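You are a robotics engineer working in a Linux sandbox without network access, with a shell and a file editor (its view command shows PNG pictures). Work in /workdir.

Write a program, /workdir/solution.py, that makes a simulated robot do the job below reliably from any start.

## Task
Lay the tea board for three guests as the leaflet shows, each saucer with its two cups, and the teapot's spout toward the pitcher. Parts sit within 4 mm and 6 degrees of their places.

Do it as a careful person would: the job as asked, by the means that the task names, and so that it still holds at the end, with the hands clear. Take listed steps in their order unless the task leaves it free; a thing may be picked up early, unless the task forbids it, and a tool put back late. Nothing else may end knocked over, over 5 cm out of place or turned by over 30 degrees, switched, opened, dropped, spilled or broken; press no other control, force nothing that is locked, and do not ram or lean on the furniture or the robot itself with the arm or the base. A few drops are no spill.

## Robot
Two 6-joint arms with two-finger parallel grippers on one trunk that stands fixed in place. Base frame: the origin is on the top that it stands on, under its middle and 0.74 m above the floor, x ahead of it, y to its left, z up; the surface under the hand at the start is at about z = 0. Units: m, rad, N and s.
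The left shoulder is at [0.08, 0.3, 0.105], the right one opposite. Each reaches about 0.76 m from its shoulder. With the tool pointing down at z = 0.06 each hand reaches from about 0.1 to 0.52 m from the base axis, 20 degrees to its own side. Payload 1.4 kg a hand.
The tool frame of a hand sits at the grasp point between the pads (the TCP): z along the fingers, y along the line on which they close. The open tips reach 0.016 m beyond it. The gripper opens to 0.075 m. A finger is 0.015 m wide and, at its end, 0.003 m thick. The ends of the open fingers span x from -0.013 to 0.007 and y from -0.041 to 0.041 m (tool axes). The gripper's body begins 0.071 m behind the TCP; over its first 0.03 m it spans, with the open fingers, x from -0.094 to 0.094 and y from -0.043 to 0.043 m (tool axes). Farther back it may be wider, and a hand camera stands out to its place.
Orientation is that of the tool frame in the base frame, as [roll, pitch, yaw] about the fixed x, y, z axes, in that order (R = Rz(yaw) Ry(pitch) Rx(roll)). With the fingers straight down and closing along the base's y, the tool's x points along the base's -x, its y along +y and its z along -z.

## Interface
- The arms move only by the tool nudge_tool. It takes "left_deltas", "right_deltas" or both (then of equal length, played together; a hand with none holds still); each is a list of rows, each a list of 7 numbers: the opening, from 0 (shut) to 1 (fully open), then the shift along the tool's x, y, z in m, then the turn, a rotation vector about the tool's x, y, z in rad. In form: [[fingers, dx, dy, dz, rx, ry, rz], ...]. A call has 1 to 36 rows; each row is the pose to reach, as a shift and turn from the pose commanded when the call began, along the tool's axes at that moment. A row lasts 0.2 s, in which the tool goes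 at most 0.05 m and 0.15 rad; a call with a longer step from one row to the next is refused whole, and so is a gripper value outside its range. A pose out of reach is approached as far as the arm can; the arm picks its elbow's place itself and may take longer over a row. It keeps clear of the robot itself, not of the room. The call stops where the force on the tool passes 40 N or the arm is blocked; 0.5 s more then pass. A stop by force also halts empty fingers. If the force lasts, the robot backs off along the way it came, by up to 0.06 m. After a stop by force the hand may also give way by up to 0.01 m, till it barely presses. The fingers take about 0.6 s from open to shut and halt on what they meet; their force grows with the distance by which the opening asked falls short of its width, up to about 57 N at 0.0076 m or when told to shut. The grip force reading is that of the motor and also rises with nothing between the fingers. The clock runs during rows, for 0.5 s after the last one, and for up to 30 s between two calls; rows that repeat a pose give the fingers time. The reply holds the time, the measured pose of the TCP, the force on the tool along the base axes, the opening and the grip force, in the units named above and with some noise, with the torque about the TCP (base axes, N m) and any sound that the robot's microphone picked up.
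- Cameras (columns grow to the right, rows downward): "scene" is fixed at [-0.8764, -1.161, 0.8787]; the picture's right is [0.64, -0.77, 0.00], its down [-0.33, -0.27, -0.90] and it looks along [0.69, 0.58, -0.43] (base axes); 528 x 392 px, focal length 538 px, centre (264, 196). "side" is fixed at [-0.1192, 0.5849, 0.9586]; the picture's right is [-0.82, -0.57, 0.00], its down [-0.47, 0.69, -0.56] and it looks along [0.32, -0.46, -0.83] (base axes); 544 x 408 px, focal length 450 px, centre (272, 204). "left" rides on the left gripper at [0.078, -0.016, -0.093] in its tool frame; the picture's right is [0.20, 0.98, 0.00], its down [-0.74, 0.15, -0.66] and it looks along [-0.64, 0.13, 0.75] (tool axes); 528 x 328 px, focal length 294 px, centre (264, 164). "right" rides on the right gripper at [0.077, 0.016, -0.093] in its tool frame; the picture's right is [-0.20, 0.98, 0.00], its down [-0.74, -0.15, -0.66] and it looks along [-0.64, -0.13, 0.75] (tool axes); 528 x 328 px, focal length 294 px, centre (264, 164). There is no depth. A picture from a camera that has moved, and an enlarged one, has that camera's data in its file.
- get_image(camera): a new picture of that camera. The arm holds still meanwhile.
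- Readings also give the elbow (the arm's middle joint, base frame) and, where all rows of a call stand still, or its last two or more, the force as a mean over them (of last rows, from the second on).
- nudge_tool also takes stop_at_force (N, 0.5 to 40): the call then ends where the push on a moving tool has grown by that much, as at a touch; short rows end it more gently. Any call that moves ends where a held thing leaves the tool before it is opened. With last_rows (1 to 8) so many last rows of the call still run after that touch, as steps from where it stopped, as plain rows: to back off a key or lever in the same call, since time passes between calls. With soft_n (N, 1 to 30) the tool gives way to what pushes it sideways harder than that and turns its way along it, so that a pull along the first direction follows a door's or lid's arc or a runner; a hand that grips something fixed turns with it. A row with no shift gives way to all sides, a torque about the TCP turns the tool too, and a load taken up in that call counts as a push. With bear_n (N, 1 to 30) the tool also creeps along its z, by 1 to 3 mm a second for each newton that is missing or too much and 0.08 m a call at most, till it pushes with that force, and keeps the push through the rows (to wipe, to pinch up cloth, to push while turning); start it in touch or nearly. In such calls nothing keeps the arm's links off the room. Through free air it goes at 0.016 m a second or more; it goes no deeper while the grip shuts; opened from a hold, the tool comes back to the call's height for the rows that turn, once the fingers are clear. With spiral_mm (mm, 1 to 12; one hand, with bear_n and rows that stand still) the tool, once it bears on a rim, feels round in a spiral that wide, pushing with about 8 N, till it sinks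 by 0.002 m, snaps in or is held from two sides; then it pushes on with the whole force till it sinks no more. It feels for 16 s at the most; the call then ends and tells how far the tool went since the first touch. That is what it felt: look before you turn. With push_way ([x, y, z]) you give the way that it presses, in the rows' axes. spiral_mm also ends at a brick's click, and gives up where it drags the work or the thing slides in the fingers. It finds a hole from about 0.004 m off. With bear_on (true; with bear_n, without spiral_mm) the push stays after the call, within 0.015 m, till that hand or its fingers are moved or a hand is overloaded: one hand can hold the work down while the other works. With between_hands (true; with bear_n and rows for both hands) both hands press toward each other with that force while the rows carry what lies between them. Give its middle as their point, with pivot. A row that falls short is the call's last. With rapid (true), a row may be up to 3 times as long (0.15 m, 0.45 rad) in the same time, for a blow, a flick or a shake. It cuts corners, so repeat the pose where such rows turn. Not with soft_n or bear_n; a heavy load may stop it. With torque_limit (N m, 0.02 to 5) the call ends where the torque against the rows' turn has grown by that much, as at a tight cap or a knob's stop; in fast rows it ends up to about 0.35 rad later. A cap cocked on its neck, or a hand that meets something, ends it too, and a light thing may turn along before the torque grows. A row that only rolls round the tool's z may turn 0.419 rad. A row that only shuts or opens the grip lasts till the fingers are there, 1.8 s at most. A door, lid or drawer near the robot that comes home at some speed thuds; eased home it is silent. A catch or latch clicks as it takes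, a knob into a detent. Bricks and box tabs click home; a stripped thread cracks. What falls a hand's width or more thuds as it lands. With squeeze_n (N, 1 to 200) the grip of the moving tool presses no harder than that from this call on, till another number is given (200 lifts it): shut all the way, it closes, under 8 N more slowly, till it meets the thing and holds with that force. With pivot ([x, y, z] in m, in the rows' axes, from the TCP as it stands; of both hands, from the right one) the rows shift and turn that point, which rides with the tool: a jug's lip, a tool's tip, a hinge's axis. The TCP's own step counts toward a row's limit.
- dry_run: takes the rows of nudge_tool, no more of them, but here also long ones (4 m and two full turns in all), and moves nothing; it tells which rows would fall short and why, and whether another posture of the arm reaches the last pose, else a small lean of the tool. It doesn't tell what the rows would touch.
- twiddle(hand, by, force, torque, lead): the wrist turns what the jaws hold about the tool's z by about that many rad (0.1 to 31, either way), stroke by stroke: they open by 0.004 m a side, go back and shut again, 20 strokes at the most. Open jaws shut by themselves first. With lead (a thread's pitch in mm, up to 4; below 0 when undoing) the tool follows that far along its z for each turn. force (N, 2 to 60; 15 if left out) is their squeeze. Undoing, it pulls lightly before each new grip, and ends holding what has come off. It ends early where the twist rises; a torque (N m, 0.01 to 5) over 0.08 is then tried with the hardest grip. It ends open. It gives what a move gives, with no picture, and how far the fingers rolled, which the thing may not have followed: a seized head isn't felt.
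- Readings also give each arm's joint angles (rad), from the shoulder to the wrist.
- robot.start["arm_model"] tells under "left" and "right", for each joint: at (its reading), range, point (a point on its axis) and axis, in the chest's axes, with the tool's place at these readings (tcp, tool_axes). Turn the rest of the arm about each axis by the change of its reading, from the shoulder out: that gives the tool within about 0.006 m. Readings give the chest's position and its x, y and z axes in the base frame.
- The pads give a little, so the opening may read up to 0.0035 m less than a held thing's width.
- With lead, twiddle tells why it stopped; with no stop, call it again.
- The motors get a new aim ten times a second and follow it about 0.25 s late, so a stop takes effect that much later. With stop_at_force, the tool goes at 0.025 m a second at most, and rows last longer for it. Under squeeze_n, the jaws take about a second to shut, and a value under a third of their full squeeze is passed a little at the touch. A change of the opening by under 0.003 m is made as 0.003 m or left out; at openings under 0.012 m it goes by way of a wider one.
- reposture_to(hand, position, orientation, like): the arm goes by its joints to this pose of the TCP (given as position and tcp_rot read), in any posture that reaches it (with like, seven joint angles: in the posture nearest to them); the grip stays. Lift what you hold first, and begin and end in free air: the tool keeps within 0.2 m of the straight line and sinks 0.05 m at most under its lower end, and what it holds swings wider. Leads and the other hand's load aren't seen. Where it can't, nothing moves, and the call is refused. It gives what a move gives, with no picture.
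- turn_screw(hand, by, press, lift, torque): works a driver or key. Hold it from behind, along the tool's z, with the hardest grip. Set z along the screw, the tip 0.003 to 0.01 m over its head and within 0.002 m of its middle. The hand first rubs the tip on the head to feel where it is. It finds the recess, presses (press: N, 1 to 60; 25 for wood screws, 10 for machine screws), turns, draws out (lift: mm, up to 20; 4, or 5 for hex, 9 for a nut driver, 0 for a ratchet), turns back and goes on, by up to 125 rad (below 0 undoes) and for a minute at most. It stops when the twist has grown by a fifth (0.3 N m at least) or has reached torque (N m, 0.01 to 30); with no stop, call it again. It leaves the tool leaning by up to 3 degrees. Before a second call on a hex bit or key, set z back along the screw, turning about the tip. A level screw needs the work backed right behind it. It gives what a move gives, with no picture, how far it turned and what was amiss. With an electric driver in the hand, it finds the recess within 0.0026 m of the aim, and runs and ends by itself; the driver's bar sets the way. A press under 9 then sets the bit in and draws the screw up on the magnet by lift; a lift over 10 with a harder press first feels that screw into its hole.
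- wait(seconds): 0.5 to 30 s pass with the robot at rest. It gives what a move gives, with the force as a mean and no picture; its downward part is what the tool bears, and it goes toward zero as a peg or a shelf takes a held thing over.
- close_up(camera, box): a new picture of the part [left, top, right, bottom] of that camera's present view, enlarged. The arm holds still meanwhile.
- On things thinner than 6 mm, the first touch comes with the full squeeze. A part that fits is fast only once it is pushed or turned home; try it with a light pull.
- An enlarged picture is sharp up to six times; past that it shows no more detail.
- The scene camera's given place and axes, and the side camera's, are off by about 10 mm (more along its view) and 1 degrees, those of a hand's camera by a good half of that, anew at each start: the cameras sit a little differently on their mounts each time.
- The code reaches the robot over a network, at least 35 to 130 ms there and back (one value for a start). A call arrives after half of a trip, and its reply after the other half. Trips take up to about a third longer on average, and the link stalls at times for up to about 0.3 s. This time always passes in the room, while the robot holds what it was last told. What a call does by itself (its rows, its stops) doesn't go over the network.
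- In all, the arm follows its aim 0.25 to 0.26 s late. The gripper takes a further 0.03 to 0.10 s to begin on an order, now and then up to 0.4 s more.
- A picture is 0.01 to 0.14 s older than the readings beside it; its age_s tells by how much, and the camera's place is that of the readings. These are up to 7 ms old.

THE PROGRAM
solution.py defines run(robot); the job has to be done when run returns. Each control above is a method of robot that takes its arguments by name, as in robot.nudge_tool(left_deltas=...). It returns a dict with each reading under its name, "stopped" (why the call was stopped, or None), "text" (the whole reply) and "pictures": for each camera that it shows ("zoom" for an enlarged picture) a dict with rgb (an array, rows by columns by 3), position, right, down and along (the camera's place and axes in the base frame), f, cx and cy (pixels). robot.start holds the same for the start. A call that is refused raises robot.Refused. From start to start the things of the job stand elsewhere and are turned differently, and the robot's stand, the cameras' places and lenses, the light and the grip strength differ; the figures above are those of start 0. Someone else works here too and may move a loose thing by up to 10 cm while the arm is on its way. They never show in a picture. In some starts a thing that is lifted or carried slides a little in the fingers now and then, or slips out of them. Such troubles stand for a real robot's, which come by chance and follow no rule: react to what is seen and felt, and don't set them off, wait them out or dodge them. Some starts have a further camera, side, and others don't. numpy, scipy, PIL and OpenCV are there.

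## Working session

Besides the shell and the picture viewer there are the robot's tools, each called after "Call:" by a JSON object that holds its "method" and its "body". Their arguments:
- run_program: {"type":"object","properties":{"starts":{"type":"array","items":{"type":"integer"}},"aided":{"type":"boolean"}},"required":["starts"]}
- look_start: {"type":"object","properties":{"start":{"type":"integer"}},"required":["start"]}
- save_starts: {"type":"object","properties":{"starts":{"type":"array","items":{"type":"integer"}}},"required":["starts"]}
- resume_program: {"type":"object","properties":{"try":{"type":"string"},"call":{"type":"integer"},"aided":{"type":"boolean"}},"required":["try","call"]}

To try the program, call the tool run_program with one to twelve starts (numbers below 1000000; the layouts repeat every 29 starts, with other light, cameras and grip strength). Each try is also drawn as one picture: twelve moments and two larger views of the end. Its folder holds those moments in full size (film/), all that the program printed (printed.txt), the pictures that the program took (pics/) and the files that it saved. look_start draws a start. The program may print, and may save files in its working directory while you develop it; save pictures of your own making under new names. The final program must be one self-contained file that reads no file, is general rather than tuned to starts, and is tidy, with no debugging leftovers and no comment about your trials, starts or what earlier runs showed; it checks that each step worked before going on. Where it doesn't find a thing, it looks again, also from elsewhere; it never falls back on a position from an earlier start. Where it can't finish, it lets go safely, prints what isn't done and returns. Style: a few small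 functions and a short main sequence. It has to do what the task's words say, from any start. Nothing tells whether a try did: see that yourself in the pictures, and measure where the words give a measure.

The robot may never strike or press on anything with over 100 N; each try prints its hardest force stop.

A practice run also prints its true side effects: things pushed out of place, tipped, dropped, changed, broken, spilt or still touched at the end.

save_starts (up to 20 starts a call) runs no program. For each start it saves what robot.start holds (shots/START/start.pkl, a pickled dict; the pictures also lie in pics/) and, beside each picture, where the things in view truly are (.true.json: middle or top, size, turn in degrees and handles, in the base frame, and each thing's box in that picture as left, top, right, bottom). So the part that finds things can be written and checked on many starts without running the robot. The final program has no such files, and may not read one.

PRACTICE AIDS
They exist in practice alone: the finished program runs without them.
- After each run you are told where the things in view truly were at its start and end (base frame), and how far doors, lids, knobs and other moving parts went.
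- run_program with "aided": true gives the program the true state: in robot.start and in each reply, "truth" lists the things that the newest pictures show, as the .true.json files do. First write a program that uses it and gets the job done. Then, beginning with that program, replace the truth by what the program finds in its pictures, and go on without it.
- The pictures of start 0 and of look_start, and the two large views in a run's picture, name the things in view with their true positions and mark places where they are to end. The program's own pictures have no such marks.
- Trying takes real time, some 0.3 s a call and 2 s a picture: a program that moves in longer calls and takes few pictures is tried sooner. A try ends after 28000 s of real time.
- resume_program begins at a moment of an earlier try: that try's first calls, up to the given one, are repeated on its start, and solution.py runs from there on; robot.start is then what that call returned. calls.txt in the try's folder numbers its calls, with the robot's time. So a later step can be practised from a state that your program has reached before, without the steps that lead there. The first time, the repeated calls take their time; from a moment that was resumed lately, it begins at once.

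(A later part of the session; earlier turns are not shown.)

```bash
cd /workdir/dev; cat src/p6_world.py
```

```text
# ---------------------------------------------------------------- the things

@dataclass
class Kind:
    """How a part is held and seated (mm), and what looks alike in it."""
    width: float = 0      # between the fingers
    depth: float = 0      # how far it sinks into its seat
    holds: tuple = ()     # where the fingertips take it as it rests, best first: (along its length, height)
    lean: float = 0       # by how many degrees the fingers may be out of level as they take it
    sides: int = 24       # from how many sides it can be taken
    ways: int = 1         # in how many turns it looks and fits alike; 0 for any
    faces: int = 1        # how many turns can be mistaken for one another
    drop: float = 0       # how far above its seat it is let go
    stick: float = 0      # for what rests lying: how far its middle is from its foot
    hollows: tuple = ()   # where fingertips can drag it: (along its length, height)
    squeeze: float = 20   # how hard it is held (N)

    @cached_property
    def rest(self):
        """Its pose when it rests on the table at the origin."""
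        return shift(z=6 * MM) @ spin(Y_AXIS, -np.pi / 2) @ shift(z=-self.stick * MM) if self.stick else np.eye(4)

    @cached_property
    def turns(self):
        """The turns that can be mistaken for one another, along its own axes."""
        return inv(self.rest) @ spin(Z_AXIS, np.linspace(0, 2 * np.pi, self.faces, endpoint=False)) @ self.rest

    @cached_property
    def alike(self):
        """The turns that make no difference."""
        return spin(Z_AXIS, np.linspace(0, 2 * np.pi, self.ways or 1, endpoint=False))

    @property
    def open_gap(self):
        return min((self.width + (11 if self.stick else 16)) * MM, FULL_GAP)

    @property
    def free_gap(self):
        return min((self.width + (24 if self.stick else 14)) * MM, FULL_GAP)

    def grips(self, leans=(0,)):
        """The hand's poses on it and their drawbacks. Those in one column hold it alike."""
        tilt, turn = np.arange(-45, 71, 5) * DEG, np.linspace(0, 2 * np.pi, self.sides, endpoint=False)[:, None]
        slide, tips = np.transpose(self.holds)[..., None, None] * MM
        lean = np.reshape(leans, (-1, 1, 1, 1, 1)) * self.lean * DEG
        height = np.maximum(tips, 1.2 * MM + (self.open_gap / 2 + 3 * MM) * np.abs(np.sin(lean)))
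        height = height + 6.7 * MM * np.cos(tilt) + 6 * MM * np.abs(np.sin(tilt))
        grips = flat(slide, 0, height, turn) @ spin(X_AXIS, lean) @ spin(Y_AXIS, np.pi - tilt) @ inv(PINCH)
        grips = self.alike[:, None, None, None] @ inv(self.rest) @ grips
        drawback = 10 * np.abs(slide - slide[0]) + 0.6 * (tips > tips[0]) + 4 * np.abs(lean)
        rows = len(leans) * (self.ways or self.sides)
        return grips.reshape(rows, -1, 4, 4), np.broadcast_to(drawback, grips.shape[:-2]).reshape(rows, -1)

    def presses(self):
        """The poses of a shut hand whose tips are just over the floor of a hollow."""
        turn, lean, tilt = np.mgrid[0:360:15, -30:31:15, -30:61:10].reshape(3, -1, 1) * DEG
        x, floor = np.reshape(self.hollows, (-1, 2)).T * MM
        height = floor + 1 * MM + 5.5 * MM * np.abs(np.sin(tilt)) + 2.6 * MM * np.abs(np.sin(lean))
        presses = flat(x, 0, height, turn) @ spin(X_AXIS, lean) @ spin(Y_AXIS, np.pi - tilt) @ inv(TIP)
        return (inv(self.rest) @ presses).reshape(-1, 4, 4)


FULL_GAP = 0.075
PINCH, TIP = shift(z=9 * MM), shift(0.6 * MM, 0, 15.7 * MM)
KINDS = {
    "board": Kind(faces=2),
    "pan": Kind(58, 17, ((0, 21), (25, 21)), lean=6, sides=2, ways=2, hollows=((0, 3.4),), squeeze=40),
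    "grate": Kind(58, 6, ((0, 7.5), (25, 7.5)), lean=5, sides=2, ways=2, hollows=((0, 13),), squeeze=40),
    "teapot": Kind(52, 4.5, ((0, 51), (0, 54)), faces=6),
    "infuser": Kind(52, 38, ((0, 39), (0, 41)), ways=0),
    "lid": Kind(14, 7, ((0, 20), (0, 24)), ways=0),
    "pitcher": Kind(57, 5, ((0, 52), (0, 59)), faces=10),
    "strainer": Kind(58, 7, ((0, 9), (0, 13)), ways=0, hollows=((0, 3.3),)),
    "block": Kind(30, 11, ((0, 35), (16, 35), (0, 43)), lean=14, sides=2, ways=2, squeeze=45),
    "scoop": Kind(12, 40, ((24, 2.5), (7, 2.5), (33, 2.5), (-5, 2.5)), lean=16, sides=2, faces=2, drop=22, stick=69, hollows=((0, 12),)),
    "brush": Kind(12, 40, ((3, 2.5), (-14, 2.5)), lean=16, sides=2, ways=4, faces=2, drop=22, stick=48, hollows=((0, 12),)),
    "saucer": Kind(50, 4.5, ((0, 6.5), (-22, 6.5), (22, 6.5)), lean=5, sides=2, faces=2,
                   hollows=((22, 9.2), (-27, 9.2)), squeeze=40),
    "aroma cup": Kind(31, 5, ((0, 37), (0, 44)), lean=10, ways=0),
    "tasting cup": Kind(46, 5, ((0, 20), (0, 24)), ways=0, hollows=((0, 7),)),
}
IN_FINGERS = np.array([1.2 * MM, 0.5 * MM, 1.2 * MM, 1.2 * DEG, 2.5 * DEG, 1.2 * DEG])
ON_TABLE = np.array([1.2 * MM, 1.2 * MM, 0, 0, 0, 2.5 * DEG])
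ON_SEAT = spread(1 * MM, 1.2 * DEG)
IN_SEAT = np.array([0.4 * MM, 0.4 * MM, 0.2 * MM, 0.2 * DEG, 0.2 * DEG, 1 * DEG])


class Thing(Frame):
    """A part with its pose, and the seat on another part where it belongs."""

    def __init__(self, filter, name, colour, support=None, seat=None):
        super().__init__(filter, np.eye(4), np.zeros(6))
        self.name, self.colour, self.support, self.seat = name, colour, support, seat
        model = next(key for key in SHAPES if name.endswith(key))
        self.shape, self.tinted, self.kind = SHAPES[model], TINTED.get(model, SHAPES[model]), KINDS[model]
        self.known, self.placed, self.held, self.seen_at = False, False, False, None

    @property
    def target(self):
        return self.support.pose @ self.seat

    @property
    def middle(self):
        return moved(self.pose, self.shape.middle[None])[0]

    @property
    def way_up(self):
        """How far it has to rise to be clear of what it stands on or in."""
        return 0.015 + (self.parent is not None) * self.kind.depth * MM

    def fits(self, allowance=1.0, height=0.0):
        """Whether it is in its seat, or that high over it."""
        miss = np.abs(step_of(inv(self.target @ shift(z=height)) @ self.pose))
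        lifted = miss[2] + miss[3:5] @ self.shape.foot[::-1]
        errors = np.hypot(*miss[:2]), lifted, np.hypot(*miss[3:5]), miss[5] * (self.kind.ways > 0)
        return (errors < allowance * spread(2.8 * MM, 3.5 * DEG)[1:5]).all()

    def is_seated(self, allowance=1.0):
        return self.known and self.parent is self.support and self.fits(allowance)

    def play(self):
        """The covariance of a small chance shift, as far as what bears it lets it go."""
        if self.held:
            return about(inv(self.local) @ PINCH, IN_FINGERS)
        if self.parent:
            return about(np.eye(4), IN_SEAT if self.placed else ON_SEAT)
        return about(inv(self.kind.rest), ON_TABLE * np.r_[[1] * 5, self.kind.ways > 0])

    def turn(self, turn):
        """Takes it to be turned another way."""
        self.local = self.local @ turn
        self.filter.replace(self.span, adjoint(inv(turn)) @ np.eye(len(self.filter.cov))[self.span])

    def hold(self, hand, level, grip):
        """Fixes it to a hand that has taken it near the grip `level`, which is like `grip`, and has squared it."""
        miss = step_of(inv(self.pose @ level @ PINCH) @ hand.pose @ PINCH) * [1, 0, 1, 0, 1, 0]
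        self.parent, self.local = hand, PINCH @ inv(grip @ PINCH @ pose_of(miss))
        self.held, self.placed = True, False
        self.filter.reset(self.span, self.play())

    def release(self, support):
        """Leaves it on its support, or else on the table."""
        self.held = False
        if support:
            self.bed()
        else:
            self.rest_at(self.pose, ON_TABLE)

    def rest_at(self, pose, sigma):
        """Takes it to rest on the table, near a pose."""
        spot = pose @ inv(self.kind.rest)
        self.parent, self.local = None, flat(*spot[:2, 3], 0, heading(spot)) @ self.kind.rest
        sigma = sigma * np.r_[[1] * 5, self.kind.ways > 0] + spread(0.2 * MM, 0.002)
        self.filter.reset(self.span, about(inv(self.kind.rest), sigma))

    def bed(self):
        """Takes it to lie in its seat; a round seat leaves it its turn."""
        turn = heading(inv(self.target) @ self.pose) * (self.kind.sides > 2)
        self.parent, self.local = self.support, self.seat @ spin(Z_AXIS, turn)
        self.filter.reset(self.span, about(np.eye(4), 1.6 * IN_SEAT))

    def lose(self):
        self.seen_at = self.local = self.pose
        self.parent, self.known, self.placed, self.held = None, False, False, False


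def table_setting(filter):
    """The board and its parts, in the leaflet's order."""
    things = {"board": Thing(filter, "board", RED)}

    def add(name, colour, support, x=0.0, y=0.0, z=0.0, yaw=0.0):
        things[name] = Thing(filter, name, colour, things[support], flat(x * MM, y * MM, z * MM, yaw * DEG))

    add("pan", GREY, "board", 42, 25, 8, -90)
    add("grate", YELLOW, "pan", z=23.7)
    add("teapot", RED, "grate", z=13)
    add("infuser", GREY, "teapot", z=22.8)
    add("lid", RED, "infuser", z=41)
    add("pitcher", YELLOW, "board", 42, -118, 20, 90)
    add("strainer", RED, "pitcher", z=58.8)
    add("block", RED, "board", 42, 140, 14)
    add("scoop", YELLOW, "block", 18, z=10, yaw=180)
    add("brush", YELLOW, "block", -18, z=10)
    guests = (("green", GREEN, 113), ("white", GREY, 0), ("blue", BLUE, -113))
    for guest, colour, y in guests:
        add(f"{guest} saucer", colour, "board", -60, y, 20.5, -90)
    for cup, x in (("aroma cup", -27), ("tasting cup", 22)):
        for guest, colour, _ in guests:
            add(f"{guest} {cup}", colour, f"{guest} saucer", x, z=9.2)
    return things


# ---------------------------------------------------------------- seeing

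CELL = 5 * MM
GROUND = np.mgrid[-0.2:0.9:CELL, -1:1:CELL, 0:1].T[0]
ANYWHERE = np.array([0.1, 0.1, 0, 0, 0, 1.0])
GUESSED = np.array([7 * MM, 7 * MM, 0, 0, 0, 0.2])
ASTRAY = np.diag(spread(2.5 * MM, 0.5 * DEG) ** 2)


def footprint(shape, pose, cell, size):
    """The shape from above, in a square picture centred on the origin."""
    mask = np.zeros((size, size), np.uint8)
    for lump in shape.lumps:
        corners = np.round((moved(pose, lump)[:, :2] / cell + size // 2) * 16).astype(np.int32)
        cv2.fillConvexPoly(mask, cv2.convexHull(corners), 1, shift=4)
    return mask


def from_above(view, image, level, beyond):
    """A picture of the view's size, laid onto the ground's grid at a height."""
    points = moved(view.room, GROUND + [0, 0, level])
    at = np.where(view.contains(points)[..., None], view.pixels(points), -9).astype(np.float32)
    return cv2.remap(image.astype(np.float32), at, None, cv2.INTER_LINEAR, borderValue=beyond)


class World:
    """What is known of the things, and how pictures add to it."""

    def __init__(self):
        self.filter = Filter()
        self.things = table_setting(self.filter)
        self.fixtures = [(FOOT, shift(0.06, y)) for y in (-0.3, 0.3)] + [(POLE, np.eye(4))]

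    def known(self, but=None):
        return [thing for thing in self.things.values() if thing.known and thing is not but]

    def solids(self, but=None):
        return self.fixtures + [(thing.shape, thing.pose) for thing in self.known(but)]

    def near(self, point, also):
        """The things worth a look from a point, the largest first."""
        ranges = {thing: np.linalg.norm(thing.middle - point) - thing.shape.radius for thing in self.known()}
        near = [thing for thing in sorted(ranges, key=ranges.get)[:7] if ranges[thing] < 0.2]
        return sorted((thing for thing in ranges if thing in near or thing in also), key=lambda t: -t.shape.radius)

    def top_of(self, thing):
        """The thing itself if nothing stands on it, else what has to come off first."""
        return next((self.top_of(other) for other in self.known() if other.parent is thing), thing)

    def screens(self, view, thing):
        """Whatever else may hide the thing, in the camera's frame."""
        room = view.room
        others = self.solids(but=thing) + [screen for arm, _, gap in view.stances for screen in arm.screens(gap)]
        return [(shape, room @ pose) for shape, pose in others]

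    def expected(self, view, frame, shape):
        """A shape's pose in the camera's frame, and that pose's covariance."""
        pose, rows = view.room @ frame.pose, frame.motion_from(view.camera)
        return pose, rows @ self.filter.cov @ rows.T + fit_doubt(view, shape, pose)

    def accept(self, view, frame, shape, fit):
        """Corrects all estimates by a fit that began at the frame's expected pose."""
        soften = np.linalg.inv(np.eye(6) + fit.info @ fit_doubt(view, shape, view.room @ frame.pose))
        self.filter.update(frame.motion_from(view.camera), soften @ fit.info, soften @ fit.pull)

    def colour_match(self, view, thing, fit):
        """How much of the thing's fitted outline has its colour, and how much of that patch spills over."""
        pose, screens = view.room @ thing.pose @ pose_of(fit.step), self.screens(view, thing)
        depth = np.linalg.norm(moved(pose, thing.shape.middle[None]))
        nearer = [(s, T) for s, T in screens if np.linalg.norm(moved(T, s.middle[None])) + s.radius / 2 < depth
                  or s is PALM or s in FINGER_SCREENS.values()]
        outline, own = view.silhouette([(thing.tinted, pose)]), view.colours == thing.colour
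        inside = outline & ~view.silhouette(nearer)
        blobs = cv2.connectedComponents((own & (inside | ~view.silhouette(screens))).astype(np.uint8))[1]
        spill = np.sum(np.isin(blobs, blobs[inside & own]) & ~outline)
        return np.sum(inside & own) / (inside.sum() + 1), spill / (inside.sum() + spill + 1)

    def measure(self, view, thing):
        """Fits the thing's edges near where it is expected; None if the view shows too little of it."""
        pose, prior = self.expected(view, thing, thing.shape)
        if not view.contains(moved(pose, thing.shape.skin)).any():
            return None
        fit = fit_edges(view, thing.shape, pose, 2 * prior, self.screens(view, thing))
        if fit:
            fit.surprise = fit.step @ np.linalg.solve(prior, fit.step)
        return fit

    def refine(self, views, thing):
        """Corrects the estimates by each view that bears them out: the count of edges and the merit in each."""
        outcome = {}
        for view in views:
            fit = self.measure(view, thing)
            telling = fit and fit.count > 16 * np.log(fit.doubt)
            outcome[view] = (fit.count, fit.hits - max(fit.surprise - 12, 0) / 150) if telling else (0, 0)
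            if outcome[view][1] > 0.5:
                self.accept(view, thing, thing.shape, fit)
        return outcome

    def track(self, views, thing, anew=False):
        """Refines the thing's pose; anew, also which way it faces. True if it is seen, False if it is missed."""
        start, (same, *others) = self.filter.save(), thing.kind.turns
        counts, merits = np.transpose(list(self.refine(views, thing).values()))
        if not counts.any():
            return None
        weights, options = np.minimum(counts, 150), [(merits, same, 0, self.filter.save())]
        doubtful = bool(counts.sum() > 60 and (anew or merits[counts > 0].min() < 0.78))
        trials = [(same, 2.5), (same, 6)] * doubtful + [(turn, 5) for turn in others] * anew
        for (turn, shifts), first in product(trials, np.flatnonzero(counts > 0.4 * weights.max())):
            self.filter.load(start)
            thing.turn(turn)
            thing.loosen(thing.play() * shifts ** 2)
            for arm, *_ in views[0].stances:
                arm.hand.loosen(ASTRAY * (not thing.held and not views[0].anchored))
            outcome = self.refine(views[first:] + views[:first], thing)
            shown, merits = np.transpose([outcome[view] for view in views])
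            options.append((merits * np.minimum(1.3 * shown / (counts + 1), 1), turn, shifts, self.filter.save()))
        scores, turned, shifts = np.transpose([(np.average(np.maximum(merits, 0.5), weights=weights), turn is not same, shifts)
                                               for merits, turn, shifts, _ in options])
        scores[1:] *= scores[1:] > (0.7 if scores[0] > 0.55 else 0.6)
        if scores.max() < scores[turned == 0].max() + 0.03:
            scores -= turned + 0.032 * np.sqrt(shifts)
        merits, *_, state = options[scores.argmax()]
        seen = np.average(merits, weights=weights) > 0.5
        self.filter.load(state if seen else start)
        note("track", thing, seen, counts, options, scores.argmax(), start)
        views[0].anchored |= seen and not thing.held
        return bool(seen) if seen or counts.sum() > 60 else None

    def guesses(self, view, thing):
        """Spots where a patch of the thing's colour and outline lies on bare table: (score, pose in the room)."""
        own, bare = view.colours == thing.colour, view.colours == TABLE
        evidence = np.dstack([1.0 * own - bare, 2.0 * bare - 1])
        evidence[view.silhouette(self.screens(view, thing))] = 0, 0.6
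        level = moved(thing.kind.rest, thing.shape.skin)[:, 2].max() * 0.6
        ground = from_above(view, evidence, level, (0, 0.3))
        _, blobs, sizes, _ = cv2.connectedComponentsWithStats((ground[..., 0] > 0).astype(np.uint8))
        too_long = np.hypot(*sizes.T[2:4]) * CELL > 2.6 * thing.shape.radius + 0.06
        ground[too_long[blobs] & (blobs > 0), 0] = 0
        left, top, width, height = cv2.boundingRect((ground[..., 0] > 0.9).astype(np.uint8))
        if not width:
            return []
        size = int(thing.shape.radius / CELL) + 5
        box = np.s_[max(top - size, 0):top + height + size, max(left - size, 0):left + width + size]
        yaws, scores = np.arange(0, np.pi, np.pi / 16) if thing.kind.ways else [0.0], []
        for yaw in yaws:
            inside = footprint(thing.tinted, spin(Z_AXIS, yaw) @ thing.kind.rest, CELL, 2 * size + 1)
            ring = cv2.dilate(inside, np.ones((7, 7))) - cv2.dilate(inside, np.ones((3, 3)))
            fill, clear = (cv2.filter2D(ground[box][..., k], -1, mask / mask.sum(), borderType=cv2.BORDER_CONSTANT)
                           for k, mask in enumerate((inside, ring)))
            scores.append((fill > 0.1) * (fill + clear))
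        best, turn = np.max(scores, 0), np.argmax(scores, 0)
        peaks = (best > 0.7) & (best == cv2.dilate(best, np.ones((size, size))))
        return [(best[i, j], flat(*GROUND[box][i, j], yaws[turn[i, j]]) @ thing.kind.rest) for i, j in np.argwhere(peaks)]

    def try_pose(self, view, thing, pose):
        """Fits the thing afresh near a pose, in each turn that looks like it: (merit, pose in the room)."""
        best = (0.0, pose)
        for turn in thing.kind.turns:
            thing.rest_at(pose @ turn, GUESSED)
            seen, prior = self.expected(view, thing, thing.shape)
            fit = fit_edges(view, thing.shape, seen, prior, self.screens(view, thing))
            if fit:
                seen = seen @ pose_of(fit.step)
                shown = fit.count / (len(view.edges(thing.shape, seen, [])[0]) + 1)
                shown *= view.contains(moved(seen, thing.shape.skin)).mean()
                merit = fit.hits * min(1, 0.6 + 0.5 * shown)
                best = max(best, (merit, thing.local @ pose_of(fit.step)), key=lambda pair: pair[0])
        return best

    def candidates(self, thing, views):
        """The likeliest places of the thing: (merit, thing, view, pose in that camera's frame)."""
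        guesses = []
        for _, pose, view in sorted(((*g, v) for v in views for g in self.guesses(v, thing)), key=lambda g: -g[0]):
            if len(guesses) < 6 and sum(np.linalg.norm((pose - other)[:3, 3]) < 0.04 for other, _ in guesses) < 2:
                guesses.append((pose, view))
        for pose, view in guesses:
            merit, pose = self.try_pose(view, thing, pose)
            if merit > 0.45:
                thing.rest_at(pose, GUESSED / 3)
                counts, merits = [10], [0]
                for other in views:
                    if fit := self.measure(other, thing):
                        fill, spill = self.colour_match(other, thing, fit)
                        counts.append(fit.count)
                        merits.append(fit.hits - 0.5 * (1 - fill) - 1.3 * spill)
                yield np.average(merits, weights=counts), thing, view, view.room @ pose

    def find(self, things, views, least=0.25):
        """Looks for the things anywhere in the views; a spot goes to the one that fits it best."""
        found = [candidate for thing in things for candidate in self.candidates(thing, views)]
        for merit, thing, view, seen in sorted(found, key=lambda candidate: -candidate[0]):
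            pose = inv(view.room) @ seen
            middle = moved(pose, thing.shape.middle[None])
            taken = any(np.linalg.norm(middle - other.middle) < 0.03 for other in self.known())
            note("find", view, thing, merit, thing.known, taken, pose)
            if merit > least and not thing.known and not taken:
                self.settle(view, thing, pose)
                shown = {other: other.contains(moved(other.room @ pose, thing.shape.skin)).sum() for other in views}
                self.refine(sorted((other for other in views if other is not view), key=shown.get, reverse=True), thing)

    def find_on_seat(self, view, thing):
        """Looks whether a lost thing is on its seat or near it."""
        thing.parent, thing.local = thing.support, thing.seat
        self.filter.reset(thing.span, thing.play() * 9)
        fit = self.measure(view, thing)
        if fit and fit.hits > 0.7 and self.colour_match(view, thing, fit)[0] > 0.3:
            thing.known = bool(self.track([view], thing, anew=True))

    def settle(self, view, thing, pose):
        """Takes a pose that was fitted in the view as that of a thing at rest on the table."""
        thing.rest_at(pose, ANYWHERE)
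        thing.known = True
        seen = view.room @ pose
        fit = fit_edges(view, thing.shape, seen, np.diag(spread(0.3 * MM, 0.005) ** 2), self.screens(view, thing))
        if fit:
            fit.pull += fit.info @ step_of(inv(thing.local) @ pose)
            self.accept(view, thing, thing.shape, fit)

    def find_leaflet(self, views):
        """Adds the leaflet as an obstacle, by the line behind the board where its white foot meets the table."""
        white = 0
        for view in views:
            paper = 1.0 * np.isin(view.colours, (GREY, BLUE)) - (view.colours == TABLE)
            white += from_above(view, paper * ~view.silhouette(self.screens(view, None)), 0, 0)
        board = self.things["board"].pose
        x, y, _ = np.moveaxis(moved(inv(board), GROUND), -1, 0)
        behind = (np.abs(x - 0.25) < 0.15) & (np.abs(y) < 0.2)
        yaws, scores = heading(board) + np.arange(-12, 13) * DEG, []
        for yaw in yaws:
            x, y, _ = np.moveaxis(moved(spin(Z_AXIS, -yaw), np.mgrid[-50:51, -50:51, 0:1].T[0] * CELL), -1, 0)
            line = (np.abs(x) < 0.012) * (np.abs(y) < 0.24) * np.where((x > 0) & (np.abs(y) < 0.21), 1.0, -1.0)
            scores.append(cv2.filter2D(np.clip(white, -1, 1), -1, line) * behind)
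        turn, i, j = np.unravel_index(np.argmax(scores), np.shape(scores))
        note("leaflet", np.max(scores))
        self.fixtures.append((LEAFLET, flat(*GROUND[i, j], yaws[turn])))

    def check_fingers(self, arm):
        """Locates the camera on its hand by the fingers that its first picture shows."""
        view = View(arm.camera, arm.camera.first, [arm])
        for side, finger in arm.fingers.items():
            pose, prior = self.expected(view, finger, FINGERS[side])
            fit = fit_edges(view, FINGERS[side], pose, prior, [(PALM, inv(arm.camera.local))])
            if fit and fit.hits > 0.5:
                self.accept(view, finger, FINGERS[side], fit)


def fit_doubt(view, shape, pose):
    """The covariance that is left in a perfect fit, by flaws of the model and of the picture."""
    sight = shape.middle - inv(pose)[:3, 3]
    distance = np.linalg.norm(sight)
    blur = 0.15 * MM + 0.25 * distance / view.focal
    cov = np.diag(spread(blur, 1.5 * blur / shape.radius) ** 2)
    cov[:3, :3] += np.outer(sight, sight) * (blur / shape.radius) ** 2
    centre = adjoint(shift(*shape.middle))
    return centre @ cov @ centre.T
```

```bash
cd /workdir/dev; cat src/p7_arm.py src/p8_plan.py
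```

```text
# ---------------------------------------------------------------- the arms

ROW = np.array([0.04, 0.13])
HELD_UP = 2.3 * MM
CIRCLE = np.array([(np.cos(t), np.sin(t), np.sin(2 * t)) for t in np.arange(9) * np.pi / 4] + [(0, 0, 0)])


def length(step):
    """A step's length in rows at full speed."""
    return np.max(np.linalg.norm(step.reshape(2, 3), axis=1) / ROW)


def standoff(hand, share=1.0):
    """Where the open hand waits and looks before it comes to a pose, and where it goes from there."""
    return shift(z=0.02 * share) @ hand @ shift(0.015 * share, 0, -0.04 * share)


def eased(rows):
    """The shares of a way that is gone in about so many rows, with half steps at both ends."""
    count = int(np.ceil(rows))
    return np.r_[(np.arange(count) + 0.5) / count, 1] if rows > 0.15 else np.ones(1)


class Arm:
    """One arm: what is known of its errors, and how it moves."""

    def __init__(self, robot, filter, side):
        self.robot, self.side, self.sign = robot, side, 1 if side == "left" else -1
        self.base = shift(0.06, 0.3 * self.sign)
        self.foot = Frame(filter, self.base, spread(7 * MM, 0.5 * DEG))
        self.chain = Chain(filter, self.foot)
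        self.hand = Frame(filter, np.eye(4), spread(0.5 * MM, 0.15 * DEG), self.chain)
        self.read(robot.start)
        self.camera = Camera(filter, robot, side, spread(4 * MM, 0.5 * DEG), self.hand, self.reading)
        self.fingers = {k: Frame(filter, shift(y=k * self.gap / 2), spread(0.3 * MM, 0.003), self.hand) for k in FINGERS}
        self.opening, self.load, self.tried = 0.0, None, []

    def read(self, reply):
        axes = Rotation.from_euler("xyz", reply[self.side + "_tcp_rot"]).as_matrix()
        self.gap = reply[self.side + "_finger_gap"]
        self.stand_at(frame(reply[self.side + "_position"], axes))

    def stand_at(self, reading):
        self.reading, self.q = reading, inverse(inv(self.base) @ reading)
        self.assume(self.q)

    def assume(self, q):
        """Moves the model to a posture. The hand's unexplained error fades with the distance."""
        if q is not self.chain.q:
            keep, hand = 0.9 * np.exp(-np.linalg.norm(q - self.chain.q) / 0.6), self.hand
            hand.filter.replace(hand.span, keep * np.eye(len(hand.filter.cov))[hand.span])
            hand.filter.cov[hand.span, hand.span] += (1 - keep ** 2) * np.diag(hand.sigma ** 2)
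            hand.local = pose_of(keep * step_of(hand.local))
            self.chain.set(q)

    @property
    def pose(self):
        self.assume(self.q)
        return self.hand.pose

    def joints(self, hands):
        """The readings at which the hand truly has these poses."""
        q = inverse(inv(self.foot.pose) @ hands @ inv(self.hand.local))
        return q - self.chain.slack(q - self.chain.slack(q))

    def links(self, q):
        """Where the links and the hand truly are at these readings."""
        return self.foot.pose @ forward(q + self.chain.slack(q))

    def body(self, gap):
        """Points all over the hand, in its frame."""
        fingers = [cloud + [0, side * gap / 2, 0] for side, cloud in FINGER_BODIES.items()]
        return np.vstack([*fingers, HAND_BODY, moved(self.camera.local, CAMERA_BODY)])

    def cloud(self, q, body):
        """Points all over the forearm and the hand's body in the room, at these readings."""
        links = self.links(q)
        return np.concatenate([moved(links[..., 2, :, :], FOREARM_BODY), moved(links[..., 6, :, :], body)], -2)

    def screens(self, gap):
        """The parts of the arm that may hide things: (shape, pose)."""
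        hand, links = self.hand.pose, self.foot.pose @ self.chain.links
        fingers = [(shape, hand @ shift(y=side * gap / 2)) for side, shape in FINGER_SCREENS.items()]
        return fingers + [(PALM, hand)] + [(shape, links[k]) for k, shape in LINK_SCREENS.items()]

    def look(self):
        """A new picture; its camera's place also tells where the hand has come to rest."""
        picture = self.robot.get_image(camera=self.side)["pictures"][self.side]
        self.stand_at(camera_pose(picture) @ inv(self.camera.nominal))
        return View(self.camera, picture, [self])

    def play(self, steps, **options):
        """Plays steps from where the hand is."""
        lead = np.linspace(0, steps[0], int(length(steps[0])) + 2)[1:-1]
        rows = [[self.opening, *step] for step in (*lead, *steps)]
        try:
            reply = self.robot.nudge_tool(**{self.side + "_deltas": rows}, **options)
        except self.robot.Refused as refusal:
            raise Failed(f"a move was refused: {refusal}")
        self.read(reply)
        note("play", self, steps, options, reply)
        if self.load and (self.gap < (self.load.kind.width - 8) * MM or "left the tool" in str(reply["stopped"])):
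            self.load.lose()
            self.load = None
            raise Failed("it slipped out of the fingers")
        return reply["stopped"]

    def follow(self, *postures):
        """Goes from posture to posture by the joints."""
        poses = []
        for start, end in zip((self.q, *postures), postures):
            way = self.base @ forward(np.linspace(start, end, 400))[:, 6]
            rows = np.cumsum([length(step_of(step)) for step in inv(way[:-1]) @ way[1:]])
            poses += list(way[1:][np.searchsorted(rows, rows[-1] * eased(rows[-1]))])
        for k in range(0, len(poses), 30):
            if self.play([step_of(inv(self.reading) @ pose) for pose in poses[k:k + 30]]):
                raise Failed("the arm was stopped on its way")

    def glide(self, hand, pace=0.5, **options):
        """Goes straight to a pose. True if nothing stopped it."""
        step = step_of(inv(self.pose) @ hand)
        return not self.play(eased(length(step) / pace)[:, None] * step, **options)

    def miss(self, hand, point):
        """How far a point of the hand is from where a pose would have it, along the room's axes."""
        back = shift(*-(hand @ point)[:3, 3])
        return step_of(back @ self.pose @ inv(back @ hand))

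    def creep(self, hand, point, tolerances, tries):
        """Corrects the pose until a point of the hand is where it should be."""
        for _ in range(tries):
            if np.linalg.norm(self.miss(hand, point) / tolerances) > 1:
                self.glide(hand)

    def lower(self, hand, point, wriggle=False):
        """Goes down to a pose, in growing circles while it is held up. True if a point of the hand gets there."""
        self.glide(hand, 0.2)
        aim, pivot = hand, shift(*(hand @ point)[:3, 3])
        for radius in (2.2 * MM, 3.5 * MM, 5 * MM)[:2 + wriggle]:
            miss = self.miss(hand, point)
            if miss[2] > HELD_UP or wriggle:
                x, y, turn = CIRCLE.T * radius
                centre = shift(*-miss[:2] / 2, -MM * (miss[2] > HELD_UP))
                circle = shift(x, y) @ centre @ pivot @ spin(Z_AXIS, turn / 0.12) @ inv(pivot) @ aim
                self.play([step_of(step) for step in inv(aim) @ circle])
                note("circle", self, radius, miss, self.miss(hand, point))
                aim, wriggle = circle[-1], False
        arrived = self.miss(hand, point)[2] < HELD_UP
        if np.linalg.norm(self.miss(aim, point)[:3]) > HELD_UP:
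            self.play([step_of(inv(aim) @ shift(z=1 * MM) @ self.pose)])
        return arrived

    def withdraw(self):
        self.glide(standoff(self.pose))

    def grip(self, gap, squeeze=20):
        self.opening = min(gap / FULL_GAP, 1.0)
        self.play(np.zeros((2, 6)), squeeze_n=squeeze)


# ---------------------------------------------------------------- planning

SCAN = ([[(turn + 22) * DEG, 0, 0, 1.4, -0.7, -1.57] for turn in (85, 46, 7, -32, -70)]
        + [[(turn - 22) * DEG, 0, 0, 1.4, 0.7, 1.57] for turn in (-45, -9, 27, 63, 99)])
PARK = SCAN[-1]
ROBOT_ZONES = np.array([(0.06, 0.3, 0.08, 0.17), (0.06, -0.3, 0.08, 0.17), (0, 0, 0.1, 0.135)])


class Relief:
    """The obstacles' heights over the table, widened by each of several margins."""
    CELL, CORNER, SIZE = 2.5 * MM, np.array([-0.4, -1.1]), np.array([560, 880])
    MARGINS = np.array([0.3, 1, 2, 3, 4, 6, 8])

    def __init__(self, solids):
        layers = []
        for cloud in (moved(pose, cloud) for shape, pose in solids for cloud in shape.clouds):
            cells = np.round((cloud[:, :2] - self.CORNER) / self.CELL * 16).astype(np.int32)
            levels = np.linspace(cloud[:, 2].min(), cloud[:, 2].max(), int(np.ptp(cloud[:, 2]) / (3 * MM)) + 2)
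            layers += [(top, cv2.convexHull(cells[cloud[:, 2] >= level])) for level, top in zip(levels, levels[1:])]
        self.heights = np.zeros(self.SIZE[::-1], np.float32)
        for top, outline in sorted(layers, key=lambda layer: layer[0]):
            cv2.fillConvexPoly(self.heights, outline, top, shift=4)
        discs = (np.hypot(*np.mgrid[-8:9, -8:9]) <= r + 0.3 for r in self.MARGINS)
        self.widened = np.dstack([cv2.dilate(self.heights, disc.astype(np.uint8)) for disc in discs])

    def cells(self, points):
        cells = np.clip(((points[..., :2] - self.CORNER) / self.CELL + 0.5).astype(int), 0, self.SIZE - 1)
        return cells[..., 1], cells[..., 0]

    def room(self, clouds, below, arm=None):
        """How far each cloud of points is to the side of whatever comes within `below` of its height."""
        clear = (clouds[..., 2:] - below > self.widened[self.cells(clouds)]).all(-2)
        if arm:
            parked = shift(0.06, -0.3 * arm.sign) @ spin(Z_AXIS, -arm.sign * PARK[0])
            clear &= PARKED_ARM.distance(moved(inv(parked), clouds[..., ::7, :])).min(-1)[..., None] > self.MARGINS * self.CELL
        return (clear * self.MARGINS).max(-1) * self.CELL


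def ways_out(arm, posture):
    """Postures above a posture, and above and nearer to the arm's foot."""
    hand = arm.links(posture)[6]
    inward = arm.base[:2, 3] - hand[:2, 3]
    inward -= unit(inward) * min(np.linalg.norm(inward), 0.3)
    up = np.maximum(np.arange(0.1, 0.33, 0.04) - hand[2, 3], 0.02)
    hands = [shift(*share * inward, up) @ hand for share in (0, 0.25, 1)] + [standoff(hand)[None]]
    folded = [[posture[0], -0.2, -0.2, 1.4, 0, posture[5]]]
    return np.clip(np.vstack([arm.joints(np.vstack(hands)), folded]), LIMITS[0] + 0.03, LIMITS[1] - 0.03)


def plan_route(world, arm, goal):
    """Postures that lead the arm and its load over everything to the goal posture."""
    relief, body = Relief(world.solids(but=arm.load)), arm.body(max(arm.gap, arm.opening * FULL_GAP))
    if arm.load:
        body = np.vstack([body, moved(arm.load.local, arm.load.shape.skin)])
    postures = np.vstack([arm.q, goal, ways_out(arm, arm.q), ways_out(arm, goal)])
    hands = arm.links(postures)[:, 6, :3, 3]
    costs = 0.15 + np.abs(postures - postures[:, None]).max(-1) + 2 * np.linalg.norm(hands - hands[:, None], axis=-1)

    def tolls(i, j):
        """What a leg costs for each margin from things and table that it doesn't keep; less is asked near the ends."""
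        q = np.linspace(postures[i], postures[j], int(np.abs(postures[i] - postures[j]).max() / 0.04) + 4)
        cloud, away = arm.cloud(q, body), arm.links(q)[:, 6, :3, 3] - hands[:2, None]
        for margin, toll in ((0.02, 2), (0.012, 4), (0.006, 8), (0.0025, 30)):
            margins = np.minimum(0.3 * np.linalg.norm(away, axis=-1).min(0), margin)
            floor = np.minimum(2 * np.linalg.norm(away[..., :2], axis=-1).min(0), 0.005 + 4 * margin) - 3 * MM
            tight = (relief.room(cloud, margins[:, None, None], arm) < margins - 2 * MM) | (cloud[..., 2].min(1) < floor)
            if not tight.any():
                return
            yield toll * (1 + tight.sum() / 10)

    checked = set()
    while True:
        route, onward = [0], dijkstra(costs, indices=1, return_predecessors=True)[1]
        while route[-1] != 1:
            route.append(onward[route[-1]])
        leg = next((leg for leg in zip(route, route[1:]) if leg not in checked), None)
        if leg is None:
            note("route", arm, route, tolls)
            return postures[route[1:]]
        checked |= {leg, leg[::-1]}
        costs[leg] = costs[leg[::-1]] = costs[leg] + sum(tolls(*leg))


def lookouts(world, arms, point, distance=0.3):
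    """Postures that have a point in the middle of a camera's picture, from different sides: (arm, posture)."""
    relief, options = Relief(world.solids()), []
    turns, tilts = np.arange(0, 360, 20)[:, None] * DEG, np.arange(-20, 51, 10) * DEG
    for arm in arms:
        aims = shift(*point) @ spin(Z_AXIS, turns) @ spin(Y_AXIS, np.pi - tilts)
        postures = arm.joints(aims @ shift(*-(arm.camera.local @ shift(z=distance))[:3, 3]))
        for i, j in np.argwhere(leeway(postures) > 0.05):
            if relief.room(arm.cloud(postures[i, j], arm.body(FULL_GAP)), 0.03, arm) > 0.019:
                options.append((tilts[j] + 0.02 / leeway(postures[i, j]), turns[i, 0], arm, postures[i, j]))
    chosen = []
    for _, turn, arm, posture in sorted(options, key=lambda option: option[0]):
        if all(np.cos(turn - other) < 0.7 for other, *_ in chosen):
            chosen.append((turn, arm, posture))
    return [option[1:] for option in chosen]


def effort(arm, hands, gap, lift, relief, most=2000, below=0.5 * MM):
    """How awkward each of the hand's poses is, with its ways in and out; infinite where it can't be had."""
    ways = np.stack([hands, standoff(hands, 0.4), standoff(hands), shift(z=lift) @ hands]).reshape(4, -1, 4, 4)
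    near = np.flatnonzero(leeway(arm.joints(ways[0])) > 0.005)
    postures = arm.joints(ways[:, near])
    slack = leeway(postures).min(0)
    tilt, across = np.arccos(-ways[0, near, 2, 2].clip(-1, 1)), np.maximum(-arm.sign * postures[0, :, 0] - 0.8, 0)
    palms = moved(ways[:, near], np.array([[0, 0, -0.09]]))
    cramp = np.max(ROBOT_ZONES[:, 3] - np.linalg.norm(palms - ROBOT_ZONES[:, :3], axis=-1), (0, 2), initial=0)
    strain = 0.02 / np.maximum(slack, 1e-9) + 0.4 * tilt ** 2 + across + 100 * cramp
    for tried in arm.tried:
        strain += 0.8 * np.exp(-np.sum(((ways[0, near] - tried) / [0.6, 0.6, 0.6, 0.04]) ** 2, (1, 2)))
    cost, body = np.full(ways.shape[1], np.inf), arm.body(gap)
    for k in np.argsort(strain)[:min(most, np.sum(slack > 0.005))]:
        room = relief.room(arm.cloud(postures[:3, k], body), below, arm).min()
        cost[near[k]] = strain[k] + 2.5 * MM / room if room else np.inf
    return cost.reshape(hands.shape[:-2])


@dataclass
class Move:
    """An arm takes a thing at `pick` and sets it down, held at `grip`, on its seat or else at `spot`."""
    cost: float
    arm: Arm
    pick: np.ndarray
    level: np.ndarray
    grip: np.ndarray
    spot: np.ndarray = None


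def best_move(arm, picks, first, grips, last, spot=None):
    """The easiest move, from the efforts of the grips at both of its ends."""
    costs = first.min(0) + last.min(0)
    k = costs.argmin()
    i, j = first[:, k].argmin(), last[:, k].argmin()
    return Move(costs[k], arm, picks[i, k], grips[i % len(grips), k], grips[j, k], spot)


def room_at(thing, poses, relief):
    """How far the thing would be from everything else at each of these poses."""
    return relief.room(moved(poses, thinned(thing.shape.skin, 12 * MM)) * [1, 1, 0], -0.1 * MM)


def free_spots(thing, relief):
    """Poses, in random order, in which the thing can be set down on bare table."""
    x, y, yaw = np.random.default_rng(0).uniform([0.12, -0.38, 0], [0.52, 0.38, 2 * np.pi], (3000, 3)).T
    spots = flat(x, y, 0, yaw) @ thing.kind.rest
    return spots[room_at(thing, spots, relief) > 0.014]


def nearest_spot(world, arm):
    """A spot on the table where an arm can easily set down what it holds."""
    thing, relief = arm.load, Relief(world.solids(but=arm.load))
    rest, gap = thing.kind.rest, thing.kind.free_gap
    thing.turn(min(thing.kind.alike, key=lambda turn: (rest @ inv(thing.local @ turn))[2, 2]))
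    lowest = moved(rest @ inv(thing.local), arm.body(gap))[:, 2].min()
    spots = shift(z=max(-lowest, 0)) @ free_spots(thing, relief)
    costs = effort(arm, shift(z=4 * MM) @ spots @ inv(thing.local), gap, 0.02, relief, most=300)
    if not np.isfinite(costs).any():
        raise Failed(f"there is no room for the {thing.name}")
    return spots[np.argmin(costs + 2 * np.linalg.norm(spots[:, :3, 3] - thing.middle, axis=1))]


def surroundings(world, thing):
    """What the open hand keeps clear of as it takes a thing: the thing too, unless its head overhangs the fingers."""
    itself = [] if thing.kind.stick and thing.parent else [(thing.shape, shift(z=2 * MM) @ thing.pose)]
    return Relief(world.solids(but=thing) + itself)


def plan_move(world, arms, thing, aside=False):
    """The move that takes the thing to its seat or, failing that, to a spot from where one does."""
    kind, relief, around = thing.kind, Relief(world.solids(but=thing)), surroundings(world, thing)
    grips, _ = kind.grips()
    picks, drawbacks = kind.grips((0, -0.5, 0.5, -1, 1) if kind.lean else (0,))
    here = {arm: effort(arm, thing.pose @ picks, kind.open_gap, thing.way_up, around) + drawbacks for arm in arms}
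    there = {arm: effort(arm, shift(z=kind.drop * MM) @ thing.target @ grips, kind.free_gap, 0.055, relief)
             for arm in arms}
    best = min((best_move(arm, picks, here[arm], grips, there[arm]) for arm in arms), key=lambda move: move.cost)
    best.cost = np.inf if aside else best.cost

    def leg(spot, ends):
        """The easiest move between a spot and the place where the grips have the efforts `ends`."""
        moves = []
        for arm in arms:
            some = np.argsort(ends[arm].min(0))[:min(12, np.isfinite(ends[arm].min(0)).sum())]
            costs = effort(arm, spot @ grips[:, some], kind.free_gap, 0.02, relief, most=6)
            if np.isfinite(costs).any():
                moves.append(best_move(arm, picks[:, some], ends[arm][:, some], grips[:, some], costs, spot))
        return min(moves, key=lambda move: move.cost, default=None)

    least = sum(min(costs.min() for costs in ends.values()) for ends in (here, there)) + 1.6
    for spot in free_spots(thing, relief)[:400] if best.cost > least else []:
        second = leg(spot, there)
        first = second and second.cost + 1 < best.cost and leg(spot, here)
        if first and first.cost + second.cost + 0.6 < best.cost:
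            best, first.cost = first, first.cost + second.cost + 0.6
        if best.cost < least + 0.3:
            break
    note("plan", thing, here, there, best)
    return best


def plan_drag(world, arms, thing):
    """How shut fingertips, pressed onto a thing, drag it to where it is easily taken: (arm, press, way)."""
    kind, relief = thing.kind, Relief(world.solids(but=thing))
    if thing.parent or not kind.hollows:
        raise Failed("no hand can take it to its place")
    presses, grips = kind.presses(), kind.grips()[0]
    presses = presses[thing.shape.distance(moved(presses, thinned(arms[0].body(0), 4 * MM))).min(-1) > 0]
    best, at_start = (np.inf,), {arm: effort(arm, thing.pose @ presses, 0, 0.02, relief) for arm in arms}
    for turn, far in product(np.arange(0, 360, 20) * DEG, (0.03, 0.06, 0.09)):
        way = shift(*np.outer([np.cos(turn), np.sin(turn)], np.linspace(0, far, 5))) @ thing.pose
        room = room_at(thing, way, relief)
        if room.min() < min(room[0], 0.005) or room[-1] < 0.007 or way[-1, 0, 3] < 0.12:
            continue
        taking = min(effort(arm, way[-1] @ grips, kind.open_gap, 0.02, relief, most=60).min() for arm in arms)
        for arm in arms:
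            some = np.argsort(at_start[arm])[:20]
            costs = np.max([at_start[arm][some], *effort(arm, way[[2, 4], None] @ presses[some], 0, 0.02, relief)], 0)
            option = costs.min() + taking + 3 * far, arm, presses[some[costs.argmin()]], way[-1] @ inv(way[0])
            best = min(best, option, key=lambda option: option[0])
    note("drag", thing, best)
    if best[0] == np.inf:
        raise Failed("no hand can take it or drag it")
    return best[1:]
```

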